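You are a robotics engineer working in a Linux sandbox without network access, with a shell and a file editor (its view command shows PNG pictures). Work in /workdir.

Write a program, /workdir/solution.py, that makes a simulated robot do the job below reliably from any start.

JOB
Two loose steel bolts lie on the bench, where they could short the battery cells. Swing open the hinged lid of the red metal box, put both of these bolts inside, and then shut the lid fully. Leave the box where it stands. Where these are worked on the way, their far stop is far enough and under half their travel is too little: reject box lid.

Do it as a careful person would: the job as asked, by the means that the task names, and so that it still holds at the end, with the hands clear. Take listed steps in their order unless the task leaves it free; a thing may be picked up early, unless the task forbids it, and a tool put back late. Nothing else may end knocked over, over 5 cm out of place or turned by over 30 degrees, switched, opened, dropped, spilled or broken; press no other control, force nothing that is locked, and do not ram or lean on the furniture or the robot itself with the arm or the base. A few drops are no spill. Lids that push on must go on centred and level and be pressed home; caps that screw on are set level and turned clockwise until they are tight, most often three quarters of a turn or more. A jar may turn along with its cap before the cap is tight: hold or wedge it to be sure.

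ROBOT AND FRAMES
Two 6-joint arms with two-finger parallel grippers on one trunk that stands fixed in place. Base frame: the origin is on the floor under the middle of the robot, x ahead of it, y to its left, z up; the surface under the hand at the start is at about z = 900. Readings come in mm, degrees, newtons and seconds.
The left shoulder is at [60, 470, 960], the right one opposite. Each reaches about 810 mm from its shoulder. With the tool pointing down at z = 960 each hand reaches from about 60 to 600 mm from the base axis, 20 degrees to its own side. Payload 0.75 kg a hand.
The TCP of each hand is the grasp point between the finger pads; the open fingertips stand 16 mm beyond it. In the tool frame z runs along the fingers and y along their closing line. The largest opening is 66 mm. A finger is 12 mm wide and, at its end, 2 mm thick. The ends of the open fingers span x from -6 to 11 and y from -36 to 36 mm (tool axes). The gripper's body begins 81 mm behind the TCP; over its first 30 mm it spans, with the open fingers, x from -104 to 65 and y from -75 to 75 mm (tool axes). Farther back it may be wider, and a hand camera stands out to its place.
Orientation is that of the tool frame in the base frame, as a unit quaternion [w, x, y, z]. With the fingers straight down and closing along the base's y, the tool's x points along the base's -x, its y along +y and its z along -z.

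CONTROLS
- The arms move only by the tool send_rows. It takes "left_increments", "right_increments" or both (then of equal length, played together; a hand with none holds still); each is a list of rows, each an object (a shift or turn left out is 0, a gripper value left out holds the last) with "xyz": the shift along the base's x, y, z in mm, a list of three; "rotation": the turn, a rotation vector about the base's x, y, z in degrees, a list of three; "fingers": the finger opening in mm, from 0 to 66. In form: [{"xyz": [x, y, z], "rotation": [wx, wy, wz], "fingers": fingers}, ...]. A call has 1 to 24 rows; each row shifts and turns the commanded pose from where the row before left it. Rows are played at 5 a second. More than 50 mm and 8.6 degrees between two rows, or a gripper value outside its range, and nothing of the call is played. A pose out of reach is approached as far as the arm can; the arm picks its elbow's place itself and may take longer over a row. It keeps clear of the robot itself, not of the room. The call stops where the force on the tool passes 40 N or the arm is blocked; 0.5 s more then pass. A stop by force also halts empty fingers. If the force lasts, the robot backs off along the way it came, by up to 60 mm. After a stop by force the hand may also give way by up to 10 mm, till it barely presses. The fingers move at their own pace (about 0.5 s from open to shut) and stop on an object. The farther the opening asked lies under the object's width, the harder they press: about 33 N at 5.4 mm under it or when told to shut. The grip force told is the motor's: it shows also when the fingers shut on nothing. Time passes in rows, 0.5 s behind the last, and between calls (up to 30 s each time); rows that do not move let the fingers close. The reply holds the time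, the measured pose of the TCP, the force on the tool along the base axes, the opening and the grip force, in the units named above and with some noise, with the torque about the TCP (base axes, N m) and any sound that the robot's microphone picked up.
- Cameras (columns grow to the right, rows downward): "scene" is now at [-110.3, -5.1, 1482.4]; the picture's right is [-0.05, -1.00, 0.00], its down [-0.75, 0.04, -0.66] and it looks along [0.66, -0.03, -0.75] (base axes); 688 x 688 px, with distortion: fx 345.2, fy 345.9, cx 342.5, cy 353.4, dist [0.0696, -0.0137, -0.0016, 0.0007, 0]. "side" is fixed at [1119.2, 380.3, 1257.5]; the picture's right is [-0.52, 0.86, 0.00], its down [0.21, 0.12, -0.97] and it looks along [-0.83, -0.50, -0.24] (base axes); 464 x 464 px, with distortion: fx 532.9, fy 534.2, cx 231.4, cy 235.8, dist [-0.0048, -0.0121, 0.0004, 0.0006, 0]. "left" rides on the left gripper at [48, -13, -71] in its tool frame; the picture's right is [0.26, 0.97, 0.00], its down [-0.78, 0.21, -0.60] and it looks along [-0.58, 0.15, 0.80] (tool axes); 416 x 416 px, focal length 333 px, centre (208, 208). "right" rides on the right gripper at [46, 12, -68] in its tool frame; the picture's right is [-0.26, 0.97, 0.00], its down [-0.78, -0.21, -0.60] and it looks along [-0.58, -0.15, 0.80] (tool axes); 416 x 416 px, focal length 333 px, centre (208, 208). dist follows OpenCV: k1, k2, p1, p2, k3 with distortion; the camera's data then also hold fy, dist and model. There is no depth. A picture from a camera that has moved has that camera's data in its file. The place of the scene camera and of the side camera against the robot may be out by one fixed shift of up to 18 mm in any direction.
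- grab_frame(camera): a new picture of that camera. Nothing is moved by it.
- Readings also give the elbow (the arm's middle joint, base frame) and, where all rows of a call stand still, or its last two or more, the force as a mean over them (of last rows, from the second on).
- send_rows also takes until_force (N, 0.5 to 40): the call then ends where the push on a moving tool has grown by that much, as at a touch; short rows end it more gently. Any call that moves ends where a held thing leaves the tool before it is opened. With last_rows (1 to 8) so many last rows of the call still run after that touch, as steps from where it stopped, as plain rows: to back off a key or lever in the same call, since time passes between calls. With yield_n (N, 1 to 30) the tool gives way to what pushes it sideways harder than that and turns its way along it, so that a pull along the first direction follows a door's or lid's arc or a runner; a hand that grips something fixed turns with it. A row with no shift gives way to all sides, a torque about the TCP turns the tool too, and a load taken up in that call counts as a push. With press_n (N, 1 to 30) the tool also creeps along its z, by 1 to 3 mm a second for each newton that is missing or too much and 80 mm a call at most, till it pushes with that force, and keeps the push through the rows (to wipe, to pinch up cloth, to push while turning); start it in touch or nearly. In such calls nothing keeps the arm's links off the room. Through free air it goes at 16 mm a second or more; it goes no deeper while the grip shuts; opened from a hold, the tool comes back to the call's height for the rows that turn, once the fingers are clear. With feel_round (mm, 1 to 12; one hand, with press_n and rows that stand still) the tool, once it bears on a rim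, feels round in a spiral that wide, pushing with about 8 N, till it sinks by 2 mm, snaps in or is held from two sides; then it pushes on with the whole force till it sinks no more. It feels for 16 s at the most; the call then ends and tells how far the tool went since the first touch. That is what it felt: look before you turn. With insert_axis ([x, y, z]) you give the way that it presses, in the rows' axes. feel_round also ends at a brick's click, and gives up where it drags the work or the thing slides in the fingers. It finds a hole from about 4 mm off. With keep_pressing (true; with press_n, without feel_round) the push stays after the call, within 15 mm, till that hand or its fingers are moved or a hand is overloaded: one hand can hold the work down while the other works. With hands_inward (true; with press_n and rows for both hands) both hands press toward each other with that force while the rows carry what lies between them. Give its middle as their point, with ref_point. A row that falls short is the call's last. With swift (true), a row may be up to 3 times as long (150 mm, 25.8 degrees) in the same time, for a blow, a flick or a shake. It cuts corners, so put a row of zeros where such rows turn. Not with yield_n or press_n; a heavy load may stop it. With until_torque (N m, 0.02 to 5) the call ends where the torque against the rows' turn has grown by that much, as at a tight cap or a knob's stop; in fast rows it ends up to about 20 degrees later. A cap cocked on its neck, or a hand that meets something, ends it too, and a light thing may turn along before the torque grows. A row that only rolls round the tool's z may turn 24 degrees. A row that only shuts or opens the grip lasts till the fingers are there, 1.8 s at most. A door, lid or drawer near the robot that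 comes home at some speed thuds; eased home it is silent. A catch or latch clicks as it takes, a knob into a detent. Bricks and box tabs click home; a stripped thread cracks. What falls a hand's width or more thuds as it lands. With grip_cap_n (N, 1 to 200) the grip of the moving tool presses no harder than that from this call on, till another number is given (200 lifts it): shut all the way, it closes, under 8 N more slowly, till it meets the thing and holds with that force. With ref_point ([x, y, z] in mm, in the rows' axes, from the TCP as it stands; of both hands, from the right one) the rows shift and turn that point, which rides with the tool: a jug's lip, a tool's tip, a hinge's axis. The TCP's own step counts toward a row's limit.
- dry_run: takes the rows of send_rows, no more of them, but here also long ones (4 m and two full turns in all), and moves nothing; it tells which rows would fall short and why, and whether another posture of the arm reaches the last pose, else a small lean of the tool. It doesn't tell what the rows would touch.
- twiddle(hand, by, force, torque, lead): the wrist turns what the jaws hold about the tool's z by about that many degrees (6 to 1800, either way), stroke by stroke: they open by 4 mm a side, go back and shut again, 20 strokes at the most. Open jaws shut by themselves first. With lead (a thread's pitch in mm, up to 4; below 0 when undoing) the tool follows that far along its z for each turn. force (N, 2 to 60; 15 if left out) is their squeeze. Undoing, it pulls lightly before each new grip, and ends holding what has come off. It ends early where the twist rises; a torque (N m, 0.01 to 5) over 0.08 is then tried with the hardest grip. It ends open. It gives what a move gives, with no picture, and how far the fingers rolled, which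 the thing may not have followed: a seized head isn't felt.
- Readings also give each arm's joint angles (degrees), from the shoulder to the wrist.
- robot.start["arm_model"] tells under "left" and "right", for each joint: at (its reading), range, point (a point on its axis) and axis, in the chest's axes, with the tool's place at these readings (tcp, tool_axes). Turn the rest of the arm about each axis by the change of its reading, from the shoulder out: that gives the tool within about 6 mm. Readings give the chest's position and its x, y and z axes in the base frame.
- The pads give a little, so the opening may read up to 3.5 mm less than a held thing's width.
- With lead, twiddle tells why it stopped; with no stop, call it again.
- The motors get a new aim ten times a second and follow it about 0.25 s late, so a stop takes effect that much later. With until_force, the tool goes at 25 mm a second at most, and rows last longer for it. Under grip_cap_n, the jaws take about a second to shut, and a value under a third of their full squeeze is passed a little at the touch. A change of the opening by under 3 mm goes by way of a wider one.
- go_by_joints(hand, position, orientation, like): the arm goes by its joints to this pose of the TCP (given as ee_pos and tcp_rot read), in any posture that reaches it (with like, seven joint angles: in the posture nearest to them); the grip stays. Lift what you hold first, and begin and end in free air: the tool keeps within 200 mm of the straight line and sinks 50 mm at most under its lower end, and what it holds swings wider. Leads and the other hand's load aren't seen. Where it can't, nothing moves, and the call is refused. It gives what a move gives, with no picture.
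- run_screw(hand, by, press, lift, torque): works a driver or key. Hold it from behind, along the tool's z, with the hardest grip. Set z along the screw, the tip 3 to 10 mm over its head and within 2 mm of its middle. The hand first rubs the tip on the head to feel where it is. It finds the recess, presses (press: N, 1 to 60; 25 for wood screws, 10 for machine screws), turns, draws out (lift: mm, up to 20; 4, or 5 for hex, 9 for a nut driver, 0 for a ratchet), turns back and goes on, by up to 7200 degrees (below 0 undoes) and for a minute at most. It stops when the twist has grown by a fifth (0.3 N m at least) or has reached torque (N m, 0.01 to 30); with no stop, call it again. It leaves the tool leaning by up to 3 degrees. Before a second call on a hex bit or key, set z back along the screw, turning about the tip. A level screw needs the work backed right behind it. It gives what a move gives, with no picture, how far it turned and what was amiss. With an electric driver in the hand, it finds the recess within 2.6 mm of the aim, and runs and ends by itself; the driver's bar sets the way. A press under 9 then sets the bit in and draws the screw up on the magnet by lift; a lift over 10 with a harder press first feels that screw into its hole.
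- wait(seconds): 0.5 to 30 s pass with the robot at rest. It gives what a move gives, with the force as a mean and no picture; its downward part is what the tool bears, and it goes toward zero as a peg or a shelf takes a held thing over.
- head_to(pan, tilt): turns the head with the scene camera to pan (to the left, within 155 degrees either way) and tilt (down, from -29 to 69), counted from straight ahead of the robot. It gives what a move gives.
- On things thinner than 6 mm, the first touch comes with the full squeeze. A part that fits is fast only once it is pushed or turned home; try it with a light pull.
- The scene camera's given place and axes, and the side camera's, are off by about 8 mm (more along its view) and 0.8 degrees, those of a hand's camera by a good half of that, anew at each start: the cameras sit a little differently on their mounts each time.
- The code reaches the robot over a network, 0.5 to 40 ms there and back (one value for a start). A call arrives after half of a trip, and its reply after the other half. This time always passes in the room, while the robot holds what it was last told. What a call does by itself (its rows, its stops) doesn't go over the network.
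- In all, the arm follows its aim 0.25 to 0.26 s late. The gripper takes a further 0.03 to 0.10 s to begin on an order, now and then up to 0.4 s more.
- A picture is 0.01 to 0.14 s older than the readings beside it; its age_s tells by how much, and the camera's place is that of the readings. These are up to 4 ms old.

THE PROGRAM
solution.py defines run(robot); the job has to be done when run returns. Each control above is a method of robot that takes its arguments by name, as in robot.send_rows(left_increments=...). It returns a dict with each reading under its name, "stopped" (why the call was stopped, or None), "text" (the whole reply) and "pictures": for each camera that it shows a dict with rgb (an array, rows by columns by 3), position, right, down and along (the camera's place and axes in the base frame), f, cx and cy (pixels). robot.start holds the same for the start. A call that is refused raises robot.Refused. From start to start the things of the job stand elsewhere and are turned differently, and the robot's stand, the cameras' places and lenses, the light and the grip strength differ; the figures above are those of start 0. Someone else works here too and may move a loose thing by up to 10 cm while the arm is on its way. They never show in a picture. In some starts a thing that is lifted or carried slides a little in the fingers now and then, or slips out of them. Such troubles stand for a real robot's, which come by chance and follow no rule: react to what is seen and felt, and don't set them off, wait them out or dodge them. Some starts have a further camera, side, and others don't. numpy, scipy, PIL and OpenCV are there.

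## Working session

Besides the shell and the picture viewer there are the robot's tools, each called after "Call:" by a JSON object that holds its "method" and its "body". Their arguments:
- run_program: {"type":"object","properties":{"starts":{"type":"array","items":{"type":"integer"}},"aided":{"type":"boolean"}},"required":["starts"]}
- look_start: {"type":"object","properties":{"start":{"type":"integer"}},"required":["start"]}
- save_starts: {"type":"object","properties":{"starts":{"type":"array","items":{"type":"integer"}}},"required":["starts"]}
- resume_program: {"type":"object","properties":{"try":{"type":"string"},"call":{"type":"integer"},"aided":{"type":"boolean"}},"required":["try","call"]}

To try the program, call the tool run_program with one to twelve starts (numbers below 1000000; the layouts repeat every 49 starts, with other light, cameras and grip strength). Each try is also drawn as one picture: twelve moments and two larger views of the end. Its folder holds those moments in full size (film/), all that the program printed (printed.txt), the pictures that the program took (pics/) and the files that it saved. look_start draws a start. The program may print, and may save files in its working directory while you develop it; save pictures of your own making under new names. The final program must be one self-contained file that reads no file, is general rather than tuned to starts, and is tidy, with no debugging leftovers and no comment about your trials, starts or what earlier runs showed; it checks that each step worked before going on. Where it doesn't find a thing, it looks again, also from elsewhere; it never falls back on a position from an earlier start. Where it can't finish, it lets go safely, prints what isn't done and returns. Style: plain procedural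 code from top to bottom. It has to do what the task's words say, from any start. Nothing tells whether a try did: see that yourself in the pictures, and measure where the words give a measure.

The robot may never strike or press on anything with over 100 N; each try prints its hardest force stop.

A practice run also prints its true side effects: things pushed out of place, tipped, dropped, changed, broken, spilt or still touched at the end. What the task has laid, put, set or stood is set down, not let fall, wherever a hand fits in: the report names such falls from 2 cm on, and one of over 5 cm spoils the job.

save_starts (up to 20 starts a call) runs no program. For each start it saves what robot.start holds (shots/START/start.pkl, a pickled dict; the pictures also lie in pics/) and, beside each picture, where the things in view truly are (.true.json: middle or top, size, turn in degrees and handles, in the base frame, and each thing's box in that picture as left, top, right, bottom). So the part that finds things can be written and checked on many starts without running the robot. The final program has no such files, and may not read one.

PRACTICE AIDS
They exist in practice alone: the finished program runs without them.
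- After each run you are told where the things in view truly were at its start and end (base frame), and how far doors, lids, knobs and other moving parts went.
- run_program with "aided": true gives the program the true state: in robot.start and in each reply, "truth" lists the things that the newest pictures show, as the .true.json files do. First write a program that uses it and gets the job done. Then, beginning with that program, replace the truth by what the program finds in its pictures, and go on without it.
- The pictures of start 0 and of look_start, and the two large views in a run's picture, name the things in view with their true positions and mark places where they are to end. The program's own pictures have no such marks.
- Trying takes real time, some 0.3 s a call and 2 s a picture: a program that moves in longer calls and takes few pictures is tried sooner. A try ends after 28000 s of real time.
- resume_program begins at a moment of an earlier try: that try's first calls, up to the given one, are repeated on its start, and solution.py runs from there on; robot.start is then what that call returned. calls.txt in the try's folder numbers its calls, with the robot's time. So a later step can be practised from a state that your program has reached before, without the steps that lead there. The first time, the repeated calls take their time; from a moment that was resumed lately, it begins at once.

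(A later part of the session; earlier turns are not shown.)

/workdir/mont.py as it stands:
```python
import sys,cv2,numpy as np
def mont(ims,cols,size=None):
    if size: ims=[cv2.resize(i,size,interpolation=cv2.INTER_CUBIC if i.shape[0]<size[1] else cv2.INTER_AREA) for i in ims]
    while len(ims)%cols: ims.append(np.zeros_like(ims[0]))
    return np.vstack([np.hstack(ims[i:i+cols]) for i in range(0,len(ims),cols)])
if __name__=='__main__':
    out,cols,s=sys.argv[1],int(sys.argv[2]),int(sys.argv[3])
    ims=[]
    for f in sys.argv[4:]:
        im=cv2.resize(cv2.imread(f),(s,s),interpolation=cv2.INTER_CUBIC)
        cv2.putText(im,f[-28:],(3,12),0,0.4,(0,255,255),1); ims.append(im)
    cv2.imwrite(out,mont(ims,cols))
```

View /workdir/my/a.png

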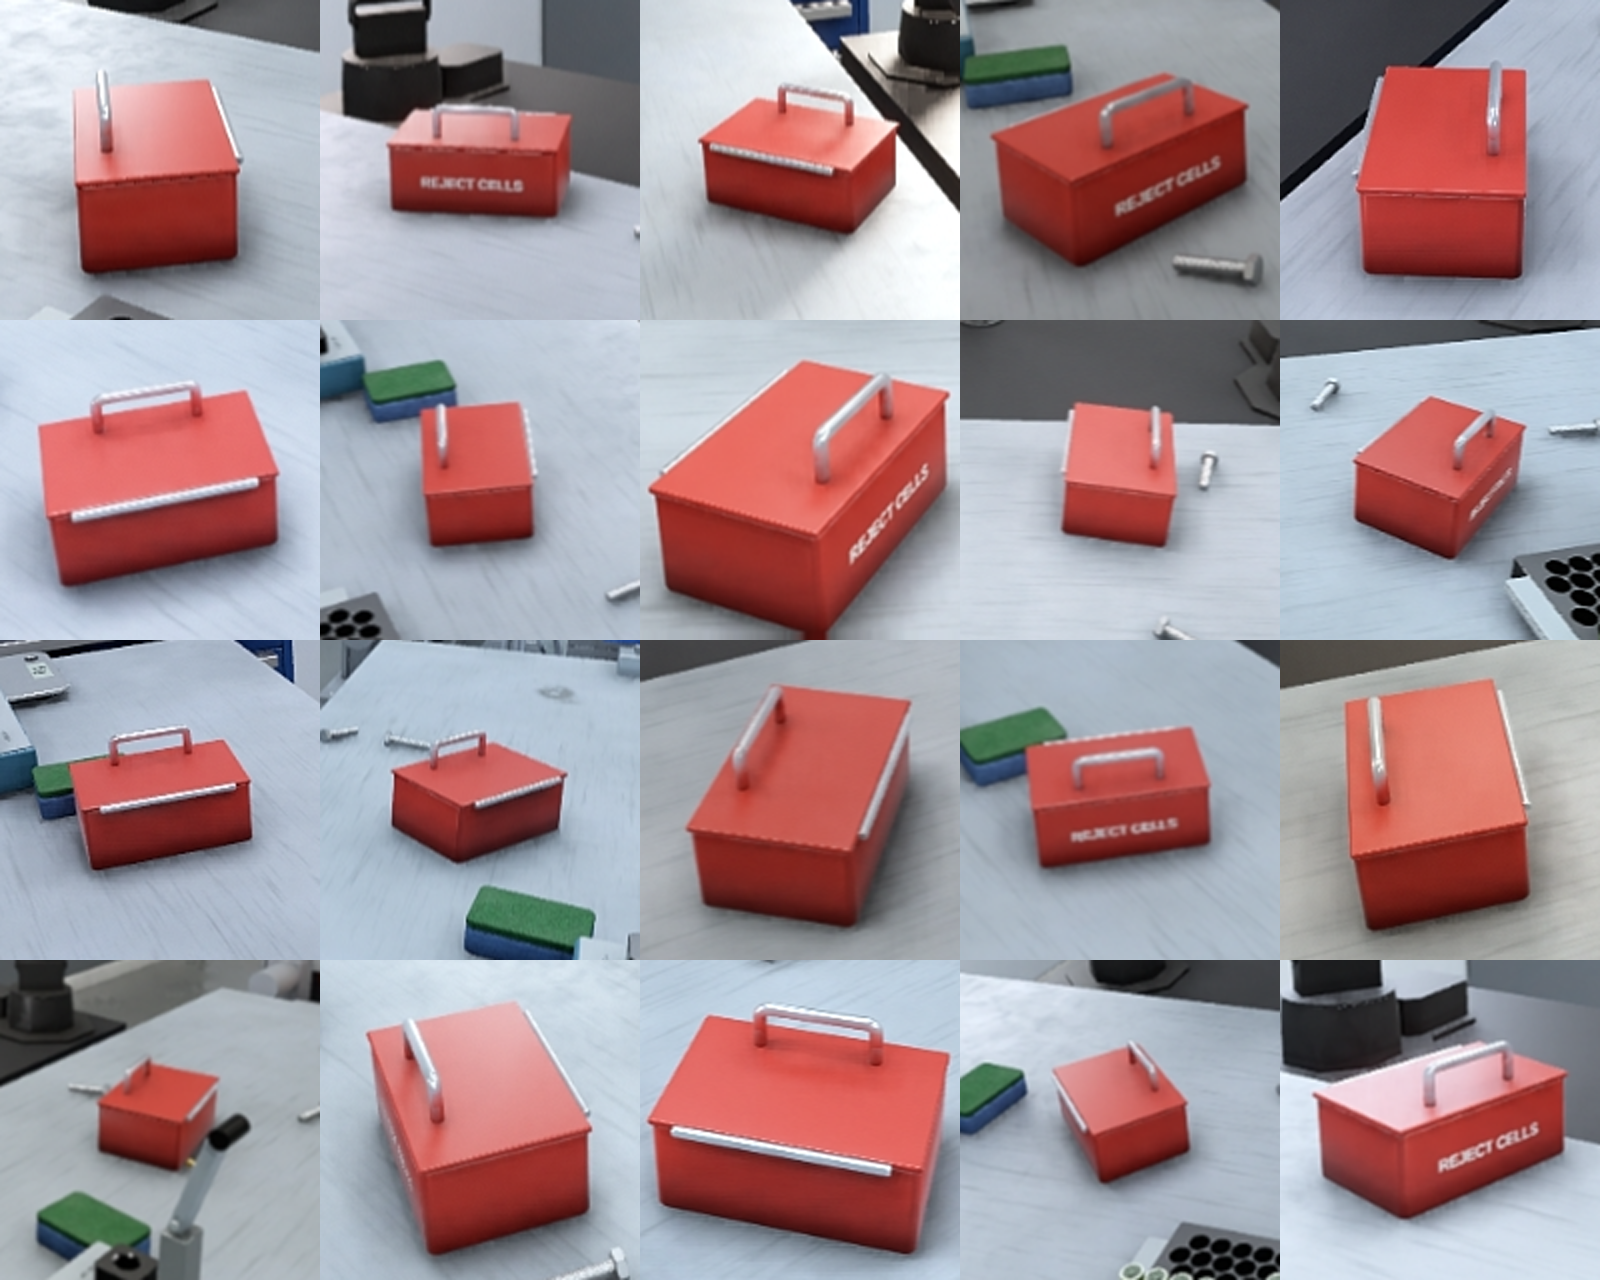

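View /workdir/my/b.png

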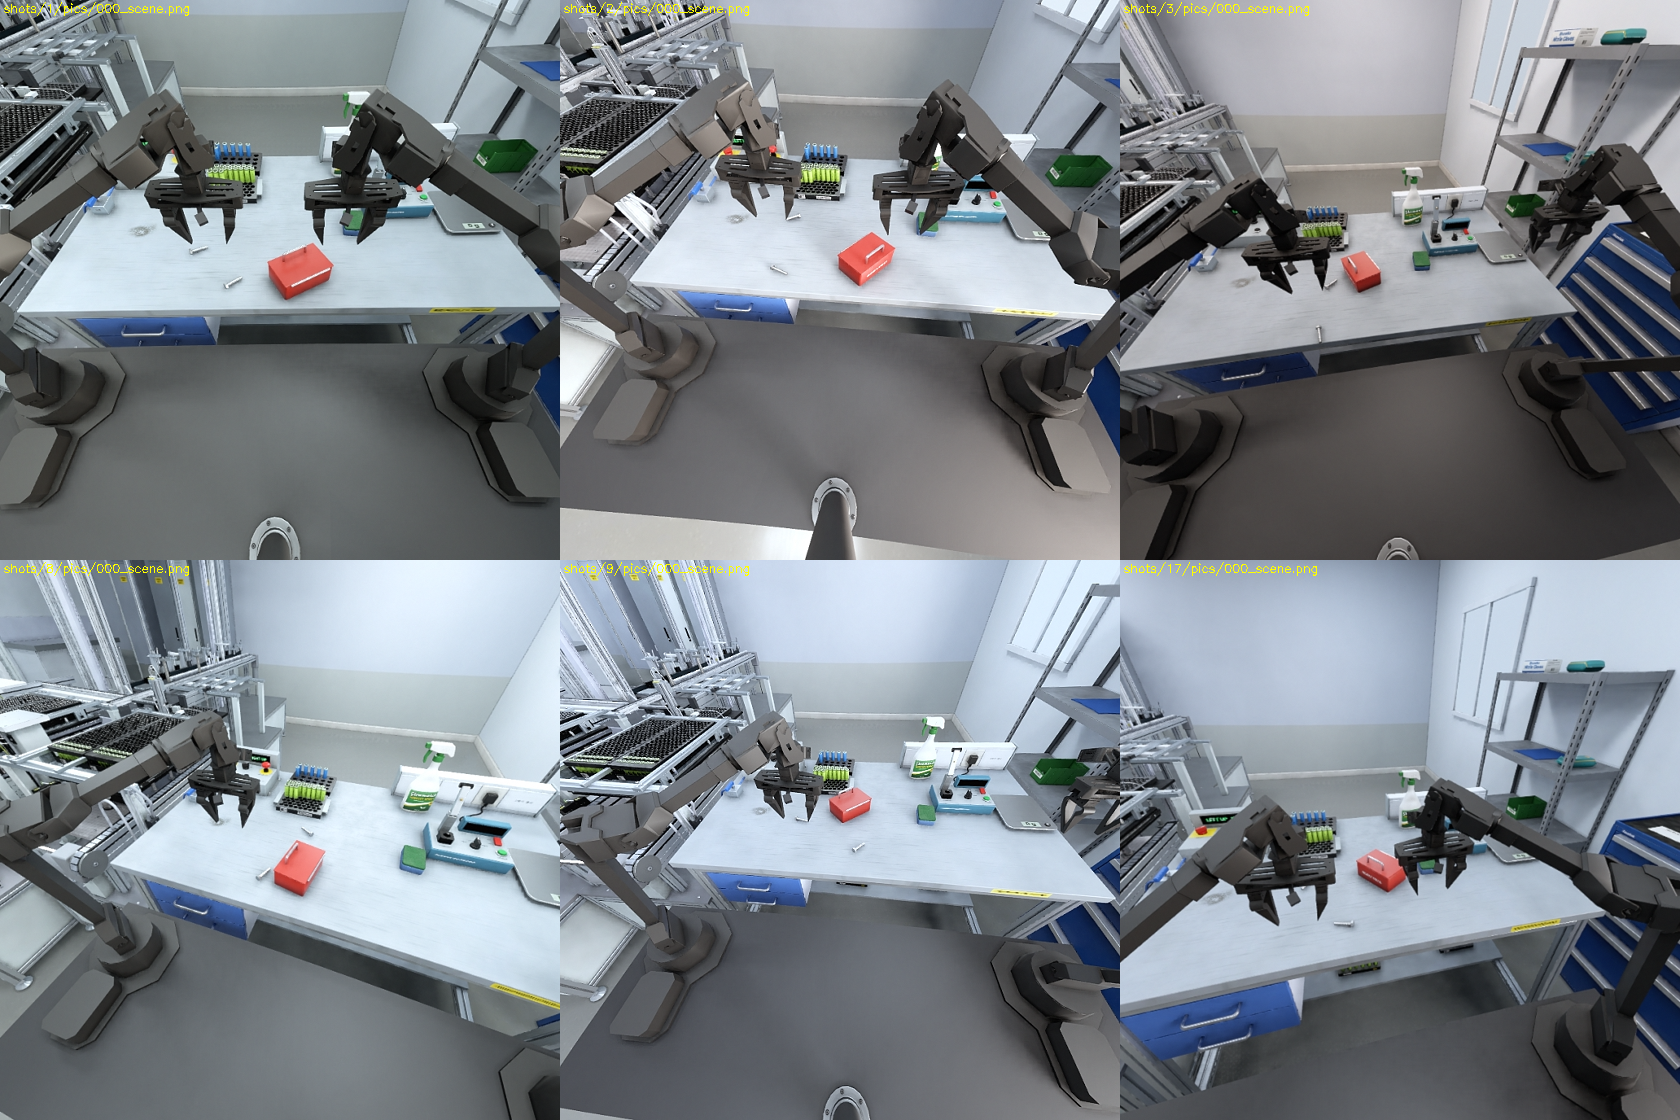

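```bash
cd /workdir; mkdir -p dev; cat > dev/kin.py <<'E'
import numpy as np
from scipy.spatial.transform import Rotation as Rot
SIDE={'left':1.0,'right':-1.0}
UPPER,FORE,HAND,CRANK=305.8,300.0,199.7,11.25
def shoulder(h): return np.array([60.0,470*SIDE[h],960.0])
def rot(ax,deg): return Rot.from_rotvec(np.asarray(ax,float)*deg,degrees=True).as_matrix()
X,Y,Z=np.eye(3)
TOOL=np.array([[0,0,1.],[0,1,0],[-1,0,0]])
def fk(h,q):
    s=-SIDE[h]
    R=rot(Z,s*q[0]); e=shoulder(h)+R@rot(Y,q[1]+CRANK)@Z*UPPER
    R=R@rot(Y,q[1]+q[3]-90); w=e+R@X*FORE
    R=R@rot(X,s*q[4])@rot(Y,q[5])@rot(X,s*q[6])
    return w+R@X*HAND,R@TOOL,e,w
def quat2R(q): return Rot.from_quat([q[1],q[2],q[3],q[0]]).as_matrix()
def R2quat(R):
    q=Rot.from_matrix(R).as_quat(); return [float(q[3]),float(q[0]),float(q[1]),float(q[2])]
E
python3 - <<'E'
import sys; sys.path.insert(0,'dev')
from kin import *
import pickle,json,glob
for i in [0,1,3,8]:
    s=pickle.load(open(f'shots/{i}/start.pkl','rb'))
    for h in SIDE:
        p,R,e,w=fk(h,s[h+'_joint angles'])
        print(np.round(p-s[h+'_ee_pos'],1),np.round(Rot.from_matrix(R@quat2R(s[h+'_tcp_rot']).T).as_rotvec(degrees=True),2),np.round(e-s[h+'_elbow'],1))
for i in range(49):
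    T={}
    for f in glob.glob(f'shots/{i}/pics/*.true.json'):
        for t in json.load(open(f))['things']: T[(t['name'],tuple(t['centre']))]=t
    o=f'{i:2d} '
    for k,t in sorted(T.items()):
        if k[0] in('bolt','reject box'):
            o+=k[0][-4:]+' '
            for h in SIDE:
                d=np.array(t['centre'])-shoulder(h); az=np.degrees(np.arctan2(d[1],d[0]))
                rel=(t['yaw']-az+90)%180-90 if k[0]=='bolt' else (t['yaw']+90-az+180)%360-180
                o+=f'{h[0]}{np.hypot(*d[:2]):4.0f}/{rel:4.0f} '
            o+='| '
    print(o)
import cv2,scipy; print(cv2.__version__,scipy.__version__,np.__version__)
E
```

```text
[ 0.3  0.1 -0.2] [ 0.06 -0.04  0.11] [ 0.7  1.2 -2.2]
[0.5 0.2 0.3] [-0.   -0.03  0.1 ] [ 0.9  2.  -0.6]
[ 0.3 -0.2  0.1] [ 0.06 -0.04 -0.1 ] [-2.1  3.6 -1.7]
[ 0.3 -0.1  0.1] [-0.11 -0.01  0.07] [-0.6 -0.7  0.3]
[-0.1  0.2 -0.2] [ 0.03  0.01 -0.1 ] [ 0.8 -1.7 -0.7]
[-0.  -0.1 -0.3] [ 0.    0.14 -0.  ] [-0.3  2.8  0.3]
[0.  0.2 0.2] [-0.04  0.06  0.01] [-0.6 -1.9  0.5]
[-0.2 -0.   0.2] [0.02 0.06 0.05] [ 1.  -0.1 -2.3]
 0 bolt l 556/  88 r 639/ -16 | bolt l 547/ -29 r 844/  69 |  box l 736/ 175 r 679/  92 | 
 1 bolt l 449/  -0 r 649/  63 | bolt l 468/ -33 r 817/  57 |  box l 616/ -89 r 494/ 155 | 
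 2 bolt l 359/ -69 r 744/  -1 | bolt l 575/ -40 r 877/  63 |  box l 605/ 106 r 528/  -6 | 
 3 bolt l 362/  63 r 685/ -62 | bolt l 538/  -8 r 767/  82 |  box l 635/ -24 r 692/-115 | 
 4 bolt l 420/  35 r 741/ -69 | bolt l 618/ -88 r 739/   5 |  box l 657/ -92 r 462/ 155 | 
 5 bolt l 449/  -3 r 713/  71 | bolt l 519/   3 r 774/ -88 |  box l 717/ 103 r 642/  16 | 
 6 bolt l 576/  42 r 713/ -51 | bolt l 541/  67 r 855/ -14 |  box l 770/-149 r 629/ 128 | 
 7 bolt l 436/ -83 r 800/   3 | bolt l 684/  19 r 707/ -66 |  box l 799/ -70 r 653/-150 | 
 8 bolt l 390/  17 r 759/ -88 | bolt l 642/  83 r 828/   5 |  box l 491/ -56 r 684/-161 | 
 9 bolt l 595/  10 r 599/  86 | bolt l 548/ -78 r 876/  23 |  box l 720/-103 r 784/ 179 | 
10 bolt l 501/ -85 r 808/   6 | bolt l 612/ -26 r 932/  82 |  box l 813/ 134 r 604/  52 | 
11 bolt l 442/ -78 r 680/ -10 | bolt l 504/  40 r 723/ -58 |  box l 721/  11 r 645/ -76 | 
12 bolt l 323/  17 r 823/ -84 | bolt l 642/  11 r 899/ -62 |  box l 648/ 102 r 620/   6 | 
13 bolt l 303/   5 r 812/  79 | bolt l 415/  88 r 844/  -2 |  box l 646/ -72 r 711/-160 | 
14 bolt l 470/ -68 r 643/  -2 | bolt l 562/  66 r 854/ -14 |  box l 724/ 143 r 520/  46 | 
15 bolt l 482/  61 r 701/ -43 | bolt l 643/ -88 r 960/  24 |  box l 624/  49 r 740/ -38 | 
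16 bolt l 520/  67 r 613/ -45 | bolt l 654/  12 r 781/ -70 |  box l 717/-156 r 677/ 119 | 
17 bolt l 609/ -61 r 620/  20 | bolt l 697/  -9 r 842/ -83 |  box l 848/  -7 r 678/ -82 | 
18 bolt l 617/  44 r 586/ -59 | bolt l 536/ -64 r 683/  16 |  box l 825/  10 r 595/ -71 | 
19 bolt l 423/  59 r 726/ -48 | bolt l 487/ -15 r 759/  69 |  box l 645/ -39 r 453/-156 | 
20 bolt l 495/  66 r 638/ -46 | bolt l 613/  49 r 806/ -33 |  box l 770/ -24 r 614/-108 | 
21 bolt l 532/ -87 r 762/   1 | bolt l 611/  -5 r 708/  85 |  box l 736/  47 r 547/ -46 | 
22 bolt l 432/  64 r 716/ -43 | bolt l 569/  44 r 693/ -52 |  box l 739/  96 r 594/   7 | 
23 bolt l 569/ -43 r 609/  32 | bolt l 636/ -18 r 894/  88 |  box l 725/ 160 r 553/  66 | 
24 bolt l 601/  72 r 758/ -14 | bolt l 555/ -55 r 843/  44 |  box l 669/ -19 r 668/-109 | 
25 bolt l 439/ -45 r 746/  33 | bolt l 548/  66 r 816/ -18 |  box l 613/-138 r 549/ 114 | 
26 bolt l 456/  32 r 736/ -70 | bolt l 563/  74 r 636/ -29 |  box l 678/ -31 r 697/-117 | 
27 bolt l 522/ -51 r 702/  29 | bolt l 630/ -69 r 742/  25 |  box l 783/ 149 r 572/  62 | 
28 bolt l 448/  51 r 644/ -67 | bolt l 634/ -56 r 762/  40 |  box l 698/  13 r 633/ -77 | 
29 bolt l 454/  63 r 654/ -52 | bolt l 599/ -22 r 711/  67 |  box l 714/ -83 r 557/-178 | 
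30 bolt l 680/ -88 r 511/ -11 | bolt l 593/  10 r 657/ -87 |  box l 840/  79 r 618/   0 | 
31 bolt l 481/  82 r 828/  -5 | bolt l 580/  24 r 699/ -70 |  box l 745/  30 r 613/ -57 | 
32 bolt l 466/ -81 r 783/   5 | bolt l 539/ -65 r 783/  26 |  box l 711/ -22 r 636/-110 | 
33 bolt l 404/ -59 r 729/  12 | bolt l 598/  27 r 592/ -77 |  box l 719/-160 r 520/ 102 | 
34 bolt l 545/ -71 r 737/  16 | bolt l 623/ -42 r 767/  53 |  box l 767/ 102 r 643/  19 | 
35 bolt l 389/  17 r 675/  76 | bolt l 607/ -17 r 861/  85 |  box l 667/-138 r 646/ 130 | 
36 bolt l 408/ -23 r 658/  36 | bolt l 630/ -71 r 914/  37 |  box l 650/ 122 r 528/  17 | 
37 bolt l 602/ -52 r 714/  37 | bolt l 712/  26 r 714/ -56 |  box l 729/ 111 r 509/  14 | 
38 bolt l 415/   6 r 779/  87 | bolt l 644/  68 r 911/  -4 |  box l 669/ -55 r 727/-140 | 
39 bolt l 502/ -35 r 808/  56 | bolt l 617/ -59 r 725/  32 |  box l 769/ 118 r 651/  35 | 
40 bolt l 427/   5 r 820/ -87 | bolt l 523/  65 r 829/ -20 |  box l 700/ 134 r 489/  30 | 
41 bolt l 529/  -9 r 606/  60 | bolt l 539/   6 r 848/ -76 |  box l 740/ 143 r 712/  62 | 
42 bolt l 430/  58 r 800/ -37 | bolt l 541/  40 r 766/ -50 |  box l 637/ -28 r 643/-122 | 
43 bolt l 371/  42 r 726/ -72 | bolt l 490/ -43 r 670/  30 |  box l 623/  57 r 745/ -30 | 
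44 bolt l 372/ -34 r 701/  27 | bolt l 555/ -65 r 760/  25 |  box l 735/  92 r 663/   8 | 
45 bolt l 582/ -11 r 659/  71 | bolt l 526/  21 r 916/ -55 |  box l 722/-103 r 698/ 174 | 
46 bolt l 501/  18 r 868/ -64 | bolt l 622/ -70 r 913/  37 |  box l 654/ 170 r 686/  81 | 
47 bolt l 419/  82 r 832/ -10 | bolt l 658/ -65 r 856/  40 |  box l 653/ 109 r 665/  18 | 
48 bolt l 472/  13 r 725/ -89 | bolt l 670/ -40 r 791/  60 |  box l 649/ -88 r 583/ 173 | 
4.12.0 1.16.1 2.3.5
```

```bash
cd /workdir; cat > dev/base.py <<'E'
import pickle,time
LOG=[]; CMD={}; ST={}
def note(tag,r,pics=True):
    d={k:v for k,v in r.items() if k!='pictures'}
    d['tag']=tag; d['cmd']={h:(CMD[h][0].copy(),CMD[h][1].copy()) for h in CMD}
    if pics: d['pictures']={c:dict(p) for c,p in r.get('pictures',{}).items()}
    LOG.append(d)
    if 'left_ee_pos' in r: ST.update(d)
    return r
def dump():
    pickle.dump(LOG,open('log.pkl','wb'))
def pose(h): return np.array(ST[h+'_ee_pos']),quat2R(ST[h+'_tcp_rot'])
def init(robot):
    note('start',robot.start)
    for h in SIDE: CMD[h]=pose(h)
def show(tag,h,r):
    p,R=pose(h)
    print(f"{r.get('time')} {tag} {h} cmd {np.round(CMD[h][0],1)} err {np.round(p-CMD[h][0],1)} rot {np.round(Rot.from_matrix(R@CMD[h][1].T).as_rotvec(degrees=True),1)} F {r[h+'_wrist_force']} w {r[h+'_width']} g {r[h+'_grasp_force']} q {r[h+'_joint angles']} stop {r['stopped']} pics {list(r.get('pictures',{}))}",{k:r[k] for k in r if 'sound' in k})
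def path(robot,h,poses,tag='',step=30,turn=7,fingers=None,**kw):
    rows=[]; p,R=CMD[h]
    for p1,R1 in poses:
        p1=np.array(p1,float); rv=Rot.from_matrix(R1@R.T).as_rotvec(degrees=True)
        n=max(1,int(np.ceil(np.linalg.norm(p1-p)/step)),int(np.ceil(np.linalg.norm(rv)/turn)))
        for i in range(n):
            row={'xyz':((p1-p)/n).tolist(),'rotation':(rv/n).tolist()}
            if fingers is not None: row['fingers']=fingers
            rows.append(row)
        p,R=p1,R1
    CMD[h]=(p,R)
    for i in range(0,len(rows),24):
        r=note(tag,robot.send_rows(**{h+'_increments':rows[i:i+24]},**kw),False)
        show(tag,h,r)
        if r['stopped']: print(r['text']); CMD[h]=pose(h); break
    return r
def move(robot,h,p,R,tag='',**kw): return path(robot,h,[(p,R)],tag,**kw)
def grab(robot,cam,tag=''): return note(tag,robot.grab_frame(camera=cam))
DOWN=np.diag([-1.,1,-1])
def aim(az,tilt,roll=0): return rot(Z,az)@rot(Y,-tilt)@DOWN@rot(Z,roll)
def azim(h,p):
    d=np.array(p)-shoulder(h); return np.degrees(np.arctan2(d[1],d[0]))
E
cat > dev/e1.py <<'E'
def run(robot):
    init(robot)
    print(robot.start.keys())
    h='left'
    for i in range(2): r=move(robot,h,*CMD[h],'zero')
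    print(r['text'])
    r=grab(robot,'left'); print(r.keys(),r['text'])
    r=robot.dry_run(left_increments=[{'xyz':[600,0,0]}]); print(r)
    t=time.time()
    p,R=np.array([300,170,1200.]),aim(-90,90,0)
    r=note('j',robot.go_by_joints(hand='left',position=p.tolist(),orientation=R2quat(R))); CMD[h]=(p,R); show('j',h,r); print(r['text'])
    move(robot,h,*CMD[h],'zero')
    move(robot,'right',[300,-470,1160],aim(0,0),'park')
    r=robot.head_to(pan=25,tilt=40); print(r['text'])
    for roll in [0,45,90,135,180]:
        move(robot,h,[130,130,1180],aim(-roll,0),'show',fingers=66)
        grab(robot,'scene',f'shape{roll}')
        if roll in (0,90):
            move(robot,h,*CMD[h],'shut',fingers=0); grab(robot,'scene',f'shut{roll}'); grab(robot,'left','f0')
    for w in (12,30,45,66):
        move(robot,h,*CMD[h],'w',fingers=w); grab(robot,'left',f'f{w}')
    move(robot,h,[300,470,1160],aim(-60,0),'park')
    box=[t for t in robot.start['truth'] if t['name']=='reject box'][0]
    c=np.array(box['centre']); h='right'; az=azim(h,c)
    for tilt,roll,d in [(0,0,200),(0,0,130),(0,60,130),(0,120,130),(0,0,130),(0,-60,130),(0,-120,130),(0,0,130),(25,0,130),(45,0,150)]:
        R=aim(az,tilt,roll); move(robot,h,c-R[:,2]*d+R[:,0]*d*0.4+[0,0,d*0.4*np.sin(np.radians(tilt))],R,'view'); grab(robot,h,'box')
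    dump()
E
cat dev/kin.py dev/base.py dev/e1.py > solution.py
```

```text
(no output)
```

Call:
{"method": "run_program", "body": {"starts": [1], "aided": true}}

```text
start 1: the program ran to its end; ended at 58 s after 53 calls; force stops 0; side effects: none; picture: runs/004_start1/film.png
truly, at the start (base frame, mm): reject box lid middle [355.0, -71.0, 965.0], turned to -0.0 degrees (shut 0.0, open 105.0); bolt middle [467.0, 238.0, 909.0], turned -63.0 degrees; reject box middle [353.0, -72.0, 930.0], turned 119.0 degrees; bolt middle [337.0, 117.0, 909.0], turned -52.0 degrees; cleaning sponge middle [575.0, -265.0, 916.0]
truly, at the end (base frame, mm): reject box lid middle [355.0, -71.0, 965.0], turned to -0.0 degrees (shut 0.0, open 105.0); bolt middle [467.0, 238.0, 909.0], turned -63.0 degrees; reject box middle [353.0, -72.0, 930.0], turned 119.0 degrees; bolt middle [337.0, 117.0, 909.0], turned -52.0 degrees; cleaning sponge middle [575.0, -265.0, 916.0]; air valve middle [652.0, 600.0, 954.0], turned to 0.0 degrees (shut 90.0, open 0.0); upper bench drawer middle [395.0, 400.0, 745.0], slid to 0.0 (shut 0.0, open 290.0)
truly, parts that move: reject box lid turns from 0 (shut) to 105 (open) degrees: -0 at the start, -0 to -0 on the way, -0 at the end; start button slides from 0 (shut) to 4 (open) mm: -0 at the start, -0 to -0 on the way, -0 at the end; bench scale tare button slides from 0 (shut) to 2 (open) mm: -0 at the start, -0 to -0 on the way, -0 at the end; mode dial turns from -55 (shut) to 55 (open) degrees: -0 at the start, -0 to -0 on the way, -0 at the end; contact arm turns from 0 (shut) to 108 (open) degrees: 108 at the start, 108 to 108 on the way, 108 at the end; upper bench drawer slides from 0 (shut) to 290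 (open) mm: 0 at the start, 0 to 0 on the way, 0 at the end; air valve turns from 90 (shut) to 0 (open) degrees: 0 at the start, 0 to 0 on the way, 0 at the end
] rot [0.8 0.1 0.1] F [-0.6, 0.1, -0.9] w 30.3 g 0.1 q [78.3, 3.1, 0.0, 63.4, -0.1, 114.3, -101.7] stop None pics [] {}
28.5 w left cmd [ 130.  130. 1180.] err [ 1.3 -0.9 -3.7] rot [0.8 0.  0.2] F [0.0, 2.6, -3.8] w 45.0 g 0.0 q [78.3, 3.1, 0.0, 63.4, -0.2, 114.3, -101.7] stop None pics [] {}
29.4 w left cmd [ 130.  130. 1180.] err [ 1.7 -0.8 -3.6] rot [ 0.8 -0.1  0.1] F [-0.7, 2.5, -2.6] w 66.0 g 0.0 q [78.3, 3.1, 0.0, 63.4, -0.3, 114.3, -101.7] stop None pics [] {}
33.5 park left cmd [ 300.  470. 1160.] err [-2.4 -0.3 -4.6] rot [ 0.   0.8 -0.5] F [-10.6, 0.7, -10.3] w 66.0 g 0.0 q [0.1, -19.7, 0.0, 91.7, 0.0, 108.8, -60.5] stop None pics [] {}
36.4 view right cmd [ 305.6 -136.4 1130. ] err [-1.6 -3.3  1. ] rot [ 0.3  0.9 -0.3] F [-10.4, -14.6, -13.2] w 66.0 g 0.1 q [53.1, 13.2, 0.0, 58.9, 0.9, 108.3, 0.0] stop None pics [] {}
37.6 view right cmd [ 322.2 -113.9 1060. ] err [-0.8 -1.6  4.9] rot [ 0.6  0.7 -0.2] F [2.0, 2.8, 8.2] w 66.0 g 0.1 q [53.2, 16.5, 0.0, 67.1, 0.9, 96.5, -0.2] stop None pics [] {}
39.9 view right cmd [ 301.3  -66.2 1060. ] err [-0.  -3.1 -0.1] rot [ 0.2 -0.1  0.5] F [-11.2, -18.9, -10.0] w 66.0 g 0.1 q [58.9, 22.6, 0.0, 58.6, 0.0, 98.6, 64.8] stop None pics [] {}
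42.5 view right cmd [ 332.1  -24.4 1060. ] err [-0.8 -0.9  0.1] rot [-0.9 -0.5  0.3] F [-6.8, -11.4, -3.9] w 66.0 g 0.0 q [59.0, 42.9, 0.0, 23.5, -1.0, 114.1, 124.6] stop None pics [] {}
46.6 view right cmd [ 322.2 -113.9 1060. ] err [  1.4   1.2 -11.3] rot [-1.  2.  0.] F [11.8, 18.8, 7.8] w 66.0 g 0.0 q [53.2, 18.5, 0.0, 67.1, 1.0, 96.4, -0.4] stop None pics [] {}
49.0 view right cmd [ 373.9 -119.6 1060. ] err [-2.9 -2.1  0.9] rot [-0.3  1.8 -0.2] F [-15.5, -15.5, -11.6] w 66.0 g 0.1 q [47.8, 24.0, 0.0, 56.2, 1.1, 101.2, -65.5] stop None pics [] {}
51.3 view right cmd [ 404.7  -77.8 1060. ] err [-1.4 -2.6 -1.1] rot [-1.3  1.3 -0.4] F [-11.3, -14.7, -7.5] w 66.0 g 0.1 q [48.6, 46.0, 0.0, 17.7, 0.0, 118.2, -124.6] stop None pics [] {}
55.4 view right cmd [ 322.2 -113.9 1060. ] err [  1.3   1.7 -10.3] rot [-0.9  2.   0.3] F [13.3, 16.6, 7.1] w 66.0 g 0.0 q [53.2, 18.6, 0.0, 66.8, 1.0, 96.6, -0.7] stop None pics [] {}
56.7 view right cmd [ 292.5 -154.2 1047.8] err [-1.2  0.1 -5.1] rot [-0.6  1.5  0.1] F [8.2, 10.9, 5.0] w 66.0 g 0.1 q [53.3, -8.5, 0.0, 106.1, 1.1, 58.9, -0.7] stop None pics [] {}
57.8 view right cmd [ 265.  -191.6 1036.1] err [-2.1 -0.  -0.6] rot [-0.6  1.3  0.7] F [5.8, 9.3, 4.3] w 66.0 g 0.1 q [53.2, -27.2, 0.0, 131.5, 2.4, 32.1, -2.5] stop None pics [] {}
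```

```bash
cd /workdir; ls runs/004_start1 runs/004_start1/*/ | head -120; head -c 7000 runs/004_start1/printed.txt; head -20 runs/004_start1/calls.txt
```

```text
runs/004_start1:
calls.txt
film
film.png
log.pkl
pics
printed.txt
solution.py

runs/004_start1/film/:
00_0s.png
01_8s.png
02_13s.png
03_14s.png
04_18s.png
05_20s.png
06_23s.png
07_24s.png
08_33s.png
09_40s.png
10_55s.png
11_58s.png

runs/004_start1/pics/:
000_left.json
000_left.png
000_right.json
000_right.png
000_scene.json
000_scene.png
000_side.json
000_side.png
003_left.json
003_left.png
012_scene.json
012_scene.png
014_scene.json
014_scene.png
015_left.json
015_left.png
017_scene.json
017_scene.png
019_scene.json
019_scene.png
021_scene.json
021_scene.png
022_left.json
022_left.png
024_scene.json
024_scene.png
026_scene.json
026_scene.png
028_left.json
028_left.png
030_left.json
030_left.png
032_left.json
032_left.png
034_left.json
034_left.png
038_right.json
038_right.png
040_right.json
040_right.png
043_right.json
043_right.png
045_right.json
045_right.png
048_right.json
048_right.png
050_right.json
050_right.png
052_right.json
052_right.png
055_right.json
055_right.png
057_right.json
057_right.png
059_right.json
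059_right.png
dict_keys(['stopped', 'text', 'time', 'left_ee_pos', 'left_tcp_rot', 'left_wrist_force', 'left_ft_torque', 'left_width', 'left_grasp_force', 'left_joint angles', 'left_elbow', 'right_ee_pos', 'right_tcp_rot', 'right_wrist_force', 'right_ft_torque', 'right_width', 'right_grasp_force', 'right_joint angles', 'right_elbow', 'chest position', 'chest axes', 'head pan, tilt', 'truth', 'pictures', 'arm_model'])
0.8 zero left cmd [ 261.8  125.8 1149.2] err [0.  0.1 0. ] rot [0. 0. 0.] F [1.3, -3.0, 2.9] w 65.9 g 0.1 q [59.6, 12.2, 0.0, 56.7, 0.0, 111.8, 59.5] stop None pics [] {}
1.5 zero left cmd [ 261.8  125.8 1149.2] err [ 0.   0.1 -0.1] rot [ 0.1 -0.  -0. ] F [0.7, -2.8, 3.1] w 65.9 g 0.0 q [59.6, 12.2, 0.0, 56.7, 0.0, 111.8, 59.5] stop None pics [] {}
time: 1.5
left_ee_pos: [261.8, 125.9, 1149.1]
left_tcp_rot: [-0.003, 0.0, 1.0, 0.005]
left_wrist_force: [0.7, -2.8, 3.1]
left_mean force: [1.25, -2.79, 2.81]
left_ft_torque: [0.14, 0.02, 0.06]
left_width: 65.9
left_grasp_force: 0.0
left_joint angles: [59.6, 12.2, 0.0, 56.7, 0.0, 111.8, 59.5]
left_elbow: [123.7, 361.4, 1242.2]
right_ee_pos: [257.2, -133.9, 1149.0]
right_tcp_rot: [-0.002, -0.001, 1.0, -0.004]
right_wrist_force: [0.7, 1.1, 1.3]
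right_mean force: [0.84, 1.75, 1.86]
right_ft_torque: [-0.03, -0.04, -0.04]
right_width: 66.0
right_grasp_force: 0.0
right_joint angles: [59.6, 9.9, 0.0, 59.9, -0.1, 110.8, 59.5]
right_elbow: [116.4, -374.1, 1244.9]
left joints allow a turn about the tool's z of: [230.0, -110.0]
chest position: [-0.1, -0.0, 959.8]
chest axes: [[1.0, 0.0, 0.0], [0.0, 1.0, 0.0], [0.0, 0.0, 1.0]]
head pan, tilt: [-0.3, 53.4]
dict_keys(['stopped', 'text', 'taken', 'truth', 'pictures']) taken
{'stopped': None, 'text': 'left hand would fall short: row 1 (row 1: joint 5 at its end (1 is at the shoulder); short by 497.0 mm and 0.0 degrees; no clear posture reaches the last pose from here)', 'left hand would fall short': 'row 1 (row 1: joint 5 at its end (1 is at the shoulder); short by 497.0 mm and 0.0 degrees; no clear posture reaches the last pose from here)', 'truth': [{'name': 'reject box lid', 'centre': [355.0, -71.0, 965.0], 'handles': [[379.0, -58.0, 991.0]], 'moves': 'turns', 'axis': [0.48, -0.88, 0.0], 'pivot': [306.0, -98.0, 962.0], 'now': -0.0, 'shut_open': [0.0, 105.0]}, {'name': 'bolt', 'centre': [467.0, 238.0, 909.0], 'size': [58.0, 20.0, 17.0], 'yaw': -63.0, 'tilt': 0, 'foot_top_z': [900.0, 917.0]}, {'name': 'reject box', 'centre': [353.0, -72.0, 930.0], 'size': [150.0, 100.0, 60.0], 'yaw': 119.0, 'tilt': 0, 'foot_top_z': [900.0, 960.0]}, {'name': 'bolt', 'centre': [337.0, 117.0, 909.0], 'size': [58.0, 20.0, 17.0], 'yaw': -52.0, 'tilt': 0, 'foot_top_z': [900.0, 917.0]}, {'name': 'cleaning sponge', 'centre': [575.0, -265.0, 916.0], 'corners': [[622.0, -239.0, 903.0], [533.0, -231.0, 903.0], [528.0, -291.0, 903.0], [617.0, -299.0, 917.0]], 'top_z': 932.0}], 'pictures': {}}
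4.2 j left cmd [ 300.  170. 1200.] err [  3.7  -3.3 -10. ] rot [ 1.   1.1 -0.6] F [12.0, -4.8, 2.7] w 65.9 g 0.0 q [22.9, -15.9, 0.0, 119.6, 94.5, 68.1, -103.3] stop None pics [] {}
time: 4.2
left_ee_pos: [303.7, 166.7, 1190.0]
left_tcp_rot: [0.488, 0.502, 0.507, -0.503]
left_wrist_force: [12.0, -4.8, 2.7]
left_ft_torque: [0.02, -0.01, -0.41]
left_width: 65.9
left_grasp_force: 0.0
left_joint angles: [22.9, -15.9, 0.0, 119.6, 94.5, 68.1, -103.3]
left_elbow: [35.3, 478.5, 1264.8]
right_ee_pos: [257.2, -134.0, 1148.9]
right_tcp_rot: [-0.002, 0.0, 1.0, -0.004]
right_wrist_force: [0.8, 1.3, 2.8]
right_ft_torque: [-0.04, -0.09, -0.03]
right_width: 66.0
right_grasp_force: 0.1
right_joint angles: [59.6, 9.9, 0.0, 60.0, -0.1, 110.8, 59.5]
right_elbow: [116.4, -374.1, 1244.9]
chest position: [-0.1, -0.0, 959.8]
chest axes: [[1.0, 0.0, 0.0], [0.0, 1.0, 0.0], [0.0, 0.0, 1.0]]
head pan, tilt: [-0.3, 53.4]
5.0 zero left cmd [ 300.  170. 1200.] err [  3.9  -3.3 -10.1] rot [ 0.9  1.4 -0.5] F [13.5, -5.0, 2.8] w 65.9 g 0.0 q [22.9, -15.9, 0.0, 119.7, 94.6, 68.0, -103.3] stop None pics [] {}
7.9 park right cmd [ 300. -470. 1160.] err [ 1.9  1.  -0.1] rot [0.7 1.  0.1] F [-3.2, -0.4, -10.3] w 66.0 g 0.1 q [-0.4, -18.5, 0.0, 89.8, 0.8, 109.7, -0.3] stop None pics [] {}
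time: 9.2
left_ee_pos: [303.9, 167.2, 1189.5]
left_tcp_rot: [0.489, 0.5, 0.508, -0.503]
left_wrist_force: [7.6, -3.7, -0.8]
left_ft_torque: [0.05, -0.01, -0.04]
left_width: 65.9
left_grasp_force: 0.1
left_joint angles: [22.8, -16.0, 0.0, 119.9, 94.7, 68.0, -103.3]
left_elbow: [35.3, 478.5, 1264.8]
right_ee_pos: [301.9, -470.5, 1160.3]
right_tcp_rot: [-0.008, 0.0, 1.0, 0.007]
right_wrist_force: [0.0, 1.1, -5.2]
right_ft_torque: [-0.1, -0.06, -0.03]
right_width: 66.0
right_grasp_force: 0.1
right_joint angles: [-0.7, -18.5, 0.0, 89.8, 0.8, 109.7, -0.5]
right_elbow: [21.3, -467.9, 1265.0]
chest position: [-0.1, -0.0, 959.8]
chest axes: [[1.0, 0.0, 0.0], [0.0, 1.0, 0.0], [0.0, 0.0, 1.0]]
head pan, tilt: [25.0, 40.0]
13.2 show left cmd [ 130.  130. 1180.] err [ 2.3  0.7 -4. ] rot [ 0.5 -0.2 -0.2] F [-1.6, 15.7, -14.7] w 65.9 g 0.1 q [78.2, 2.5, 0.0, 64.1, -0.3, 113.8, 77.8] stop None pics [] {}
14.4 shut left cmd [ 130.  130. 1180.] err [ 0.9  0.5 -3.8] rot [ 0.7  0.1 -0.2] F [-2.1, 15.7, -14.7] w 0.2 g 15.6 q [78.3, 2.7, 0.0, 63.8, 0.0, 114.1, 78.0] stop None pics [] {}
17.6 show left cmd [ 130.  130. 1180.] err [ 1.   0.2 -3.8] rot [0.9 0.1 0.4] F [-3.2, 16.5, -15.7] w 65.9 g 0.0 q [78.3, 3.0, 0.0, 63.5, -0.1, 114.5, 33.7] stop None pics [] {}
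19.5 show left cmd [ 130.  130. 1180.] err [ 0.9 -0.3 -3.2] rot [0.6 0.2 0.4] F [-0.8, 0.4, 2.9] w 65.9 g 0.1 q [78.2, 3.1, 0.0, 63.4, 0.0, 114.4, -11.4] stop None pics [] {}
20.6 shut left cmd [ 130.  130. 1180.] err [ 1.3 -0.1 -3.2] rot [0.8 0.  0.1] F [-0.3, 2.6, -0.4] w 0.0 g 15.8 q [78.3, 3.1, 0.0, 63.4, -0.1, 114.4, -11.7] stop None pics [] {}
22.6 show left cmd [ 130.  130. 1180.] err [ 1.1 -0.6 -3.3] rot [0.7 0.2 0.4] F [2.1, -6.8, 9.5] w 66.0 g 0.0 q [78.2, 3.1, 0.0, 63.4, 0.0, 114.3, -56.4] stop None pics [] {}
24.5 show left cmd [ 130.  130. 1180.] err [ 1.2 -1.1 -3.9] rot [0.7 0.1 0.2] F [-2.5, 8.1, -7.0] w 66.0 g 0.1 q [78.2, 3.1, 0.0, 63.4, -0.1, 114.2, -101.6] stop None pics [] {}
25.6 w left cmd [ 130.  130. 1180.] err [ 1.2 -0.9 -3.8] rot [0.8 0.1 0.2] F [-1.6, 9.9, -9.4] w 12.2 g 0.2 q [78.2, 3.1, 0.0, 63.4, -0.1, 114.3, -101.7] stop None pics [] {}
27.6 w left cmd [ 130.  130. 1180.] err [ 0.8 -1.  -3.7] rot [0.8 0.1 0.1] F [-0.6, 0.1, -0.9] w 30.3 g 0.1 q [78.3, 3.1, 0.0, 63.4, -0.1, 114.3, -101.7] stop None pics [] {}
28.5 w left cmd [ 130.  130. 1180.] err [ 1.3 -0.9 -3.7] rot [0.8 0.  0.2] F [0.0, 2.6, -3.8] w 45.0 g 0.0 q [78.3, 3.1, 0.0, 63.4, -0.2, 114.3, -101.7] stop None pics [] {}
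29.4 w left cmd [ 130.  130. 1180.] err [ 1.7 -0.8 -3.6] rot [ 0.8 -0.1  0.1] F [-0.7, 2.5, -2.6] w 66.0 g 0.0 q [78.3, 3.1, 0.0, 63.4, -0.3, 114.3, -101.7] stop None pics [] {}
33.5 park left cmd [ 300.  470. 1160.] err [-2.4 -0.3 -4.6] rot [ 0.   0.8 -0.5] F [-10.6, 0.7, -10.3] w 66.0 g 0.0 q [0.1, -19.7, 0.0, 91.7, 0.0, 108.8, -60.5] stop Non1 0.8 s send_rows
2 1.5 s send_rows
3 1.5 s grab_frame
4 1.5 s dry_run
5 4.2 s go_by_joints
6 5.0 s send_rows
7 7.9 s send_rows
8 9.2 s head_to
9 13.2 s send_rows
10 13.2 s grab_frame
11 14.4 s send_rows
12 14.4 s grab_frame
13 14.4 s grab_frame
14 17.6 s send_rows
15 17.6 s grab_frame
16 19.5 s send_rows
17 19.5 s grab_frame
18 20.6 s send_rows
19 20.6 s grab_frame
20 20.6 s grab_frame
```

View /workdir/runs/004_start1/film.png

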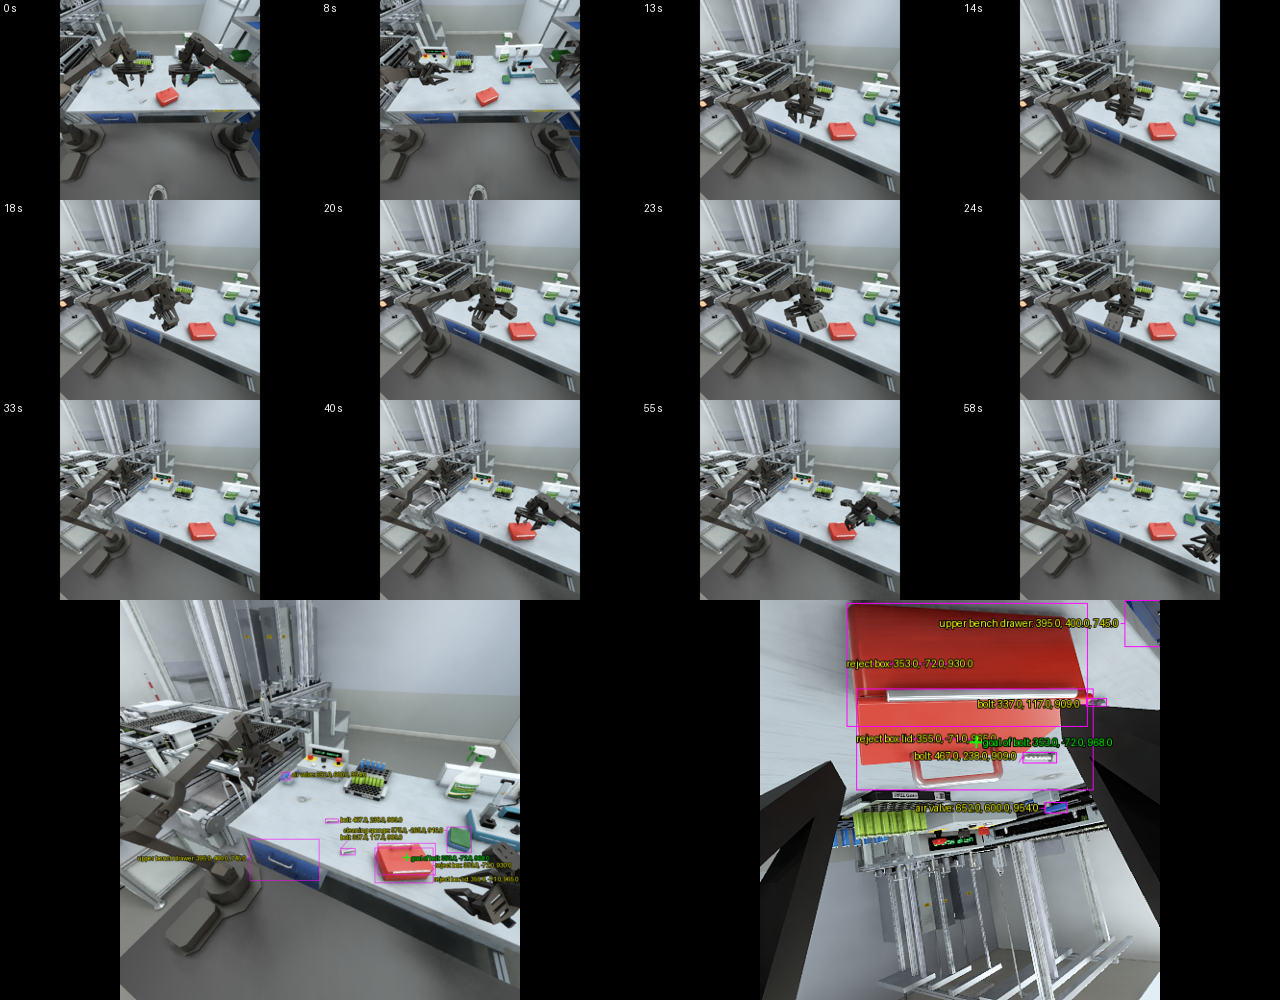

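```bash
cd /workdir; python3 - <<'E'
import cv2,glob,numpy as np
from mont import mont
ims=[cv2.imread(f)[290:490,330:530] for f in sorted(glob.glob('runs/004_start1/pics/*scene.png'))[1:]]
cv2.imwrite('my/a.png',mont(ims,4,(450,450)))
E
python3 mont.py my/b.png 4 416 runs/004_start1/pics/0{15,28,30,34}_left.png runs/004_start1/pics/0{38,40,43,45,50,52,57,59}_right.png
```

```text
(no output)
```

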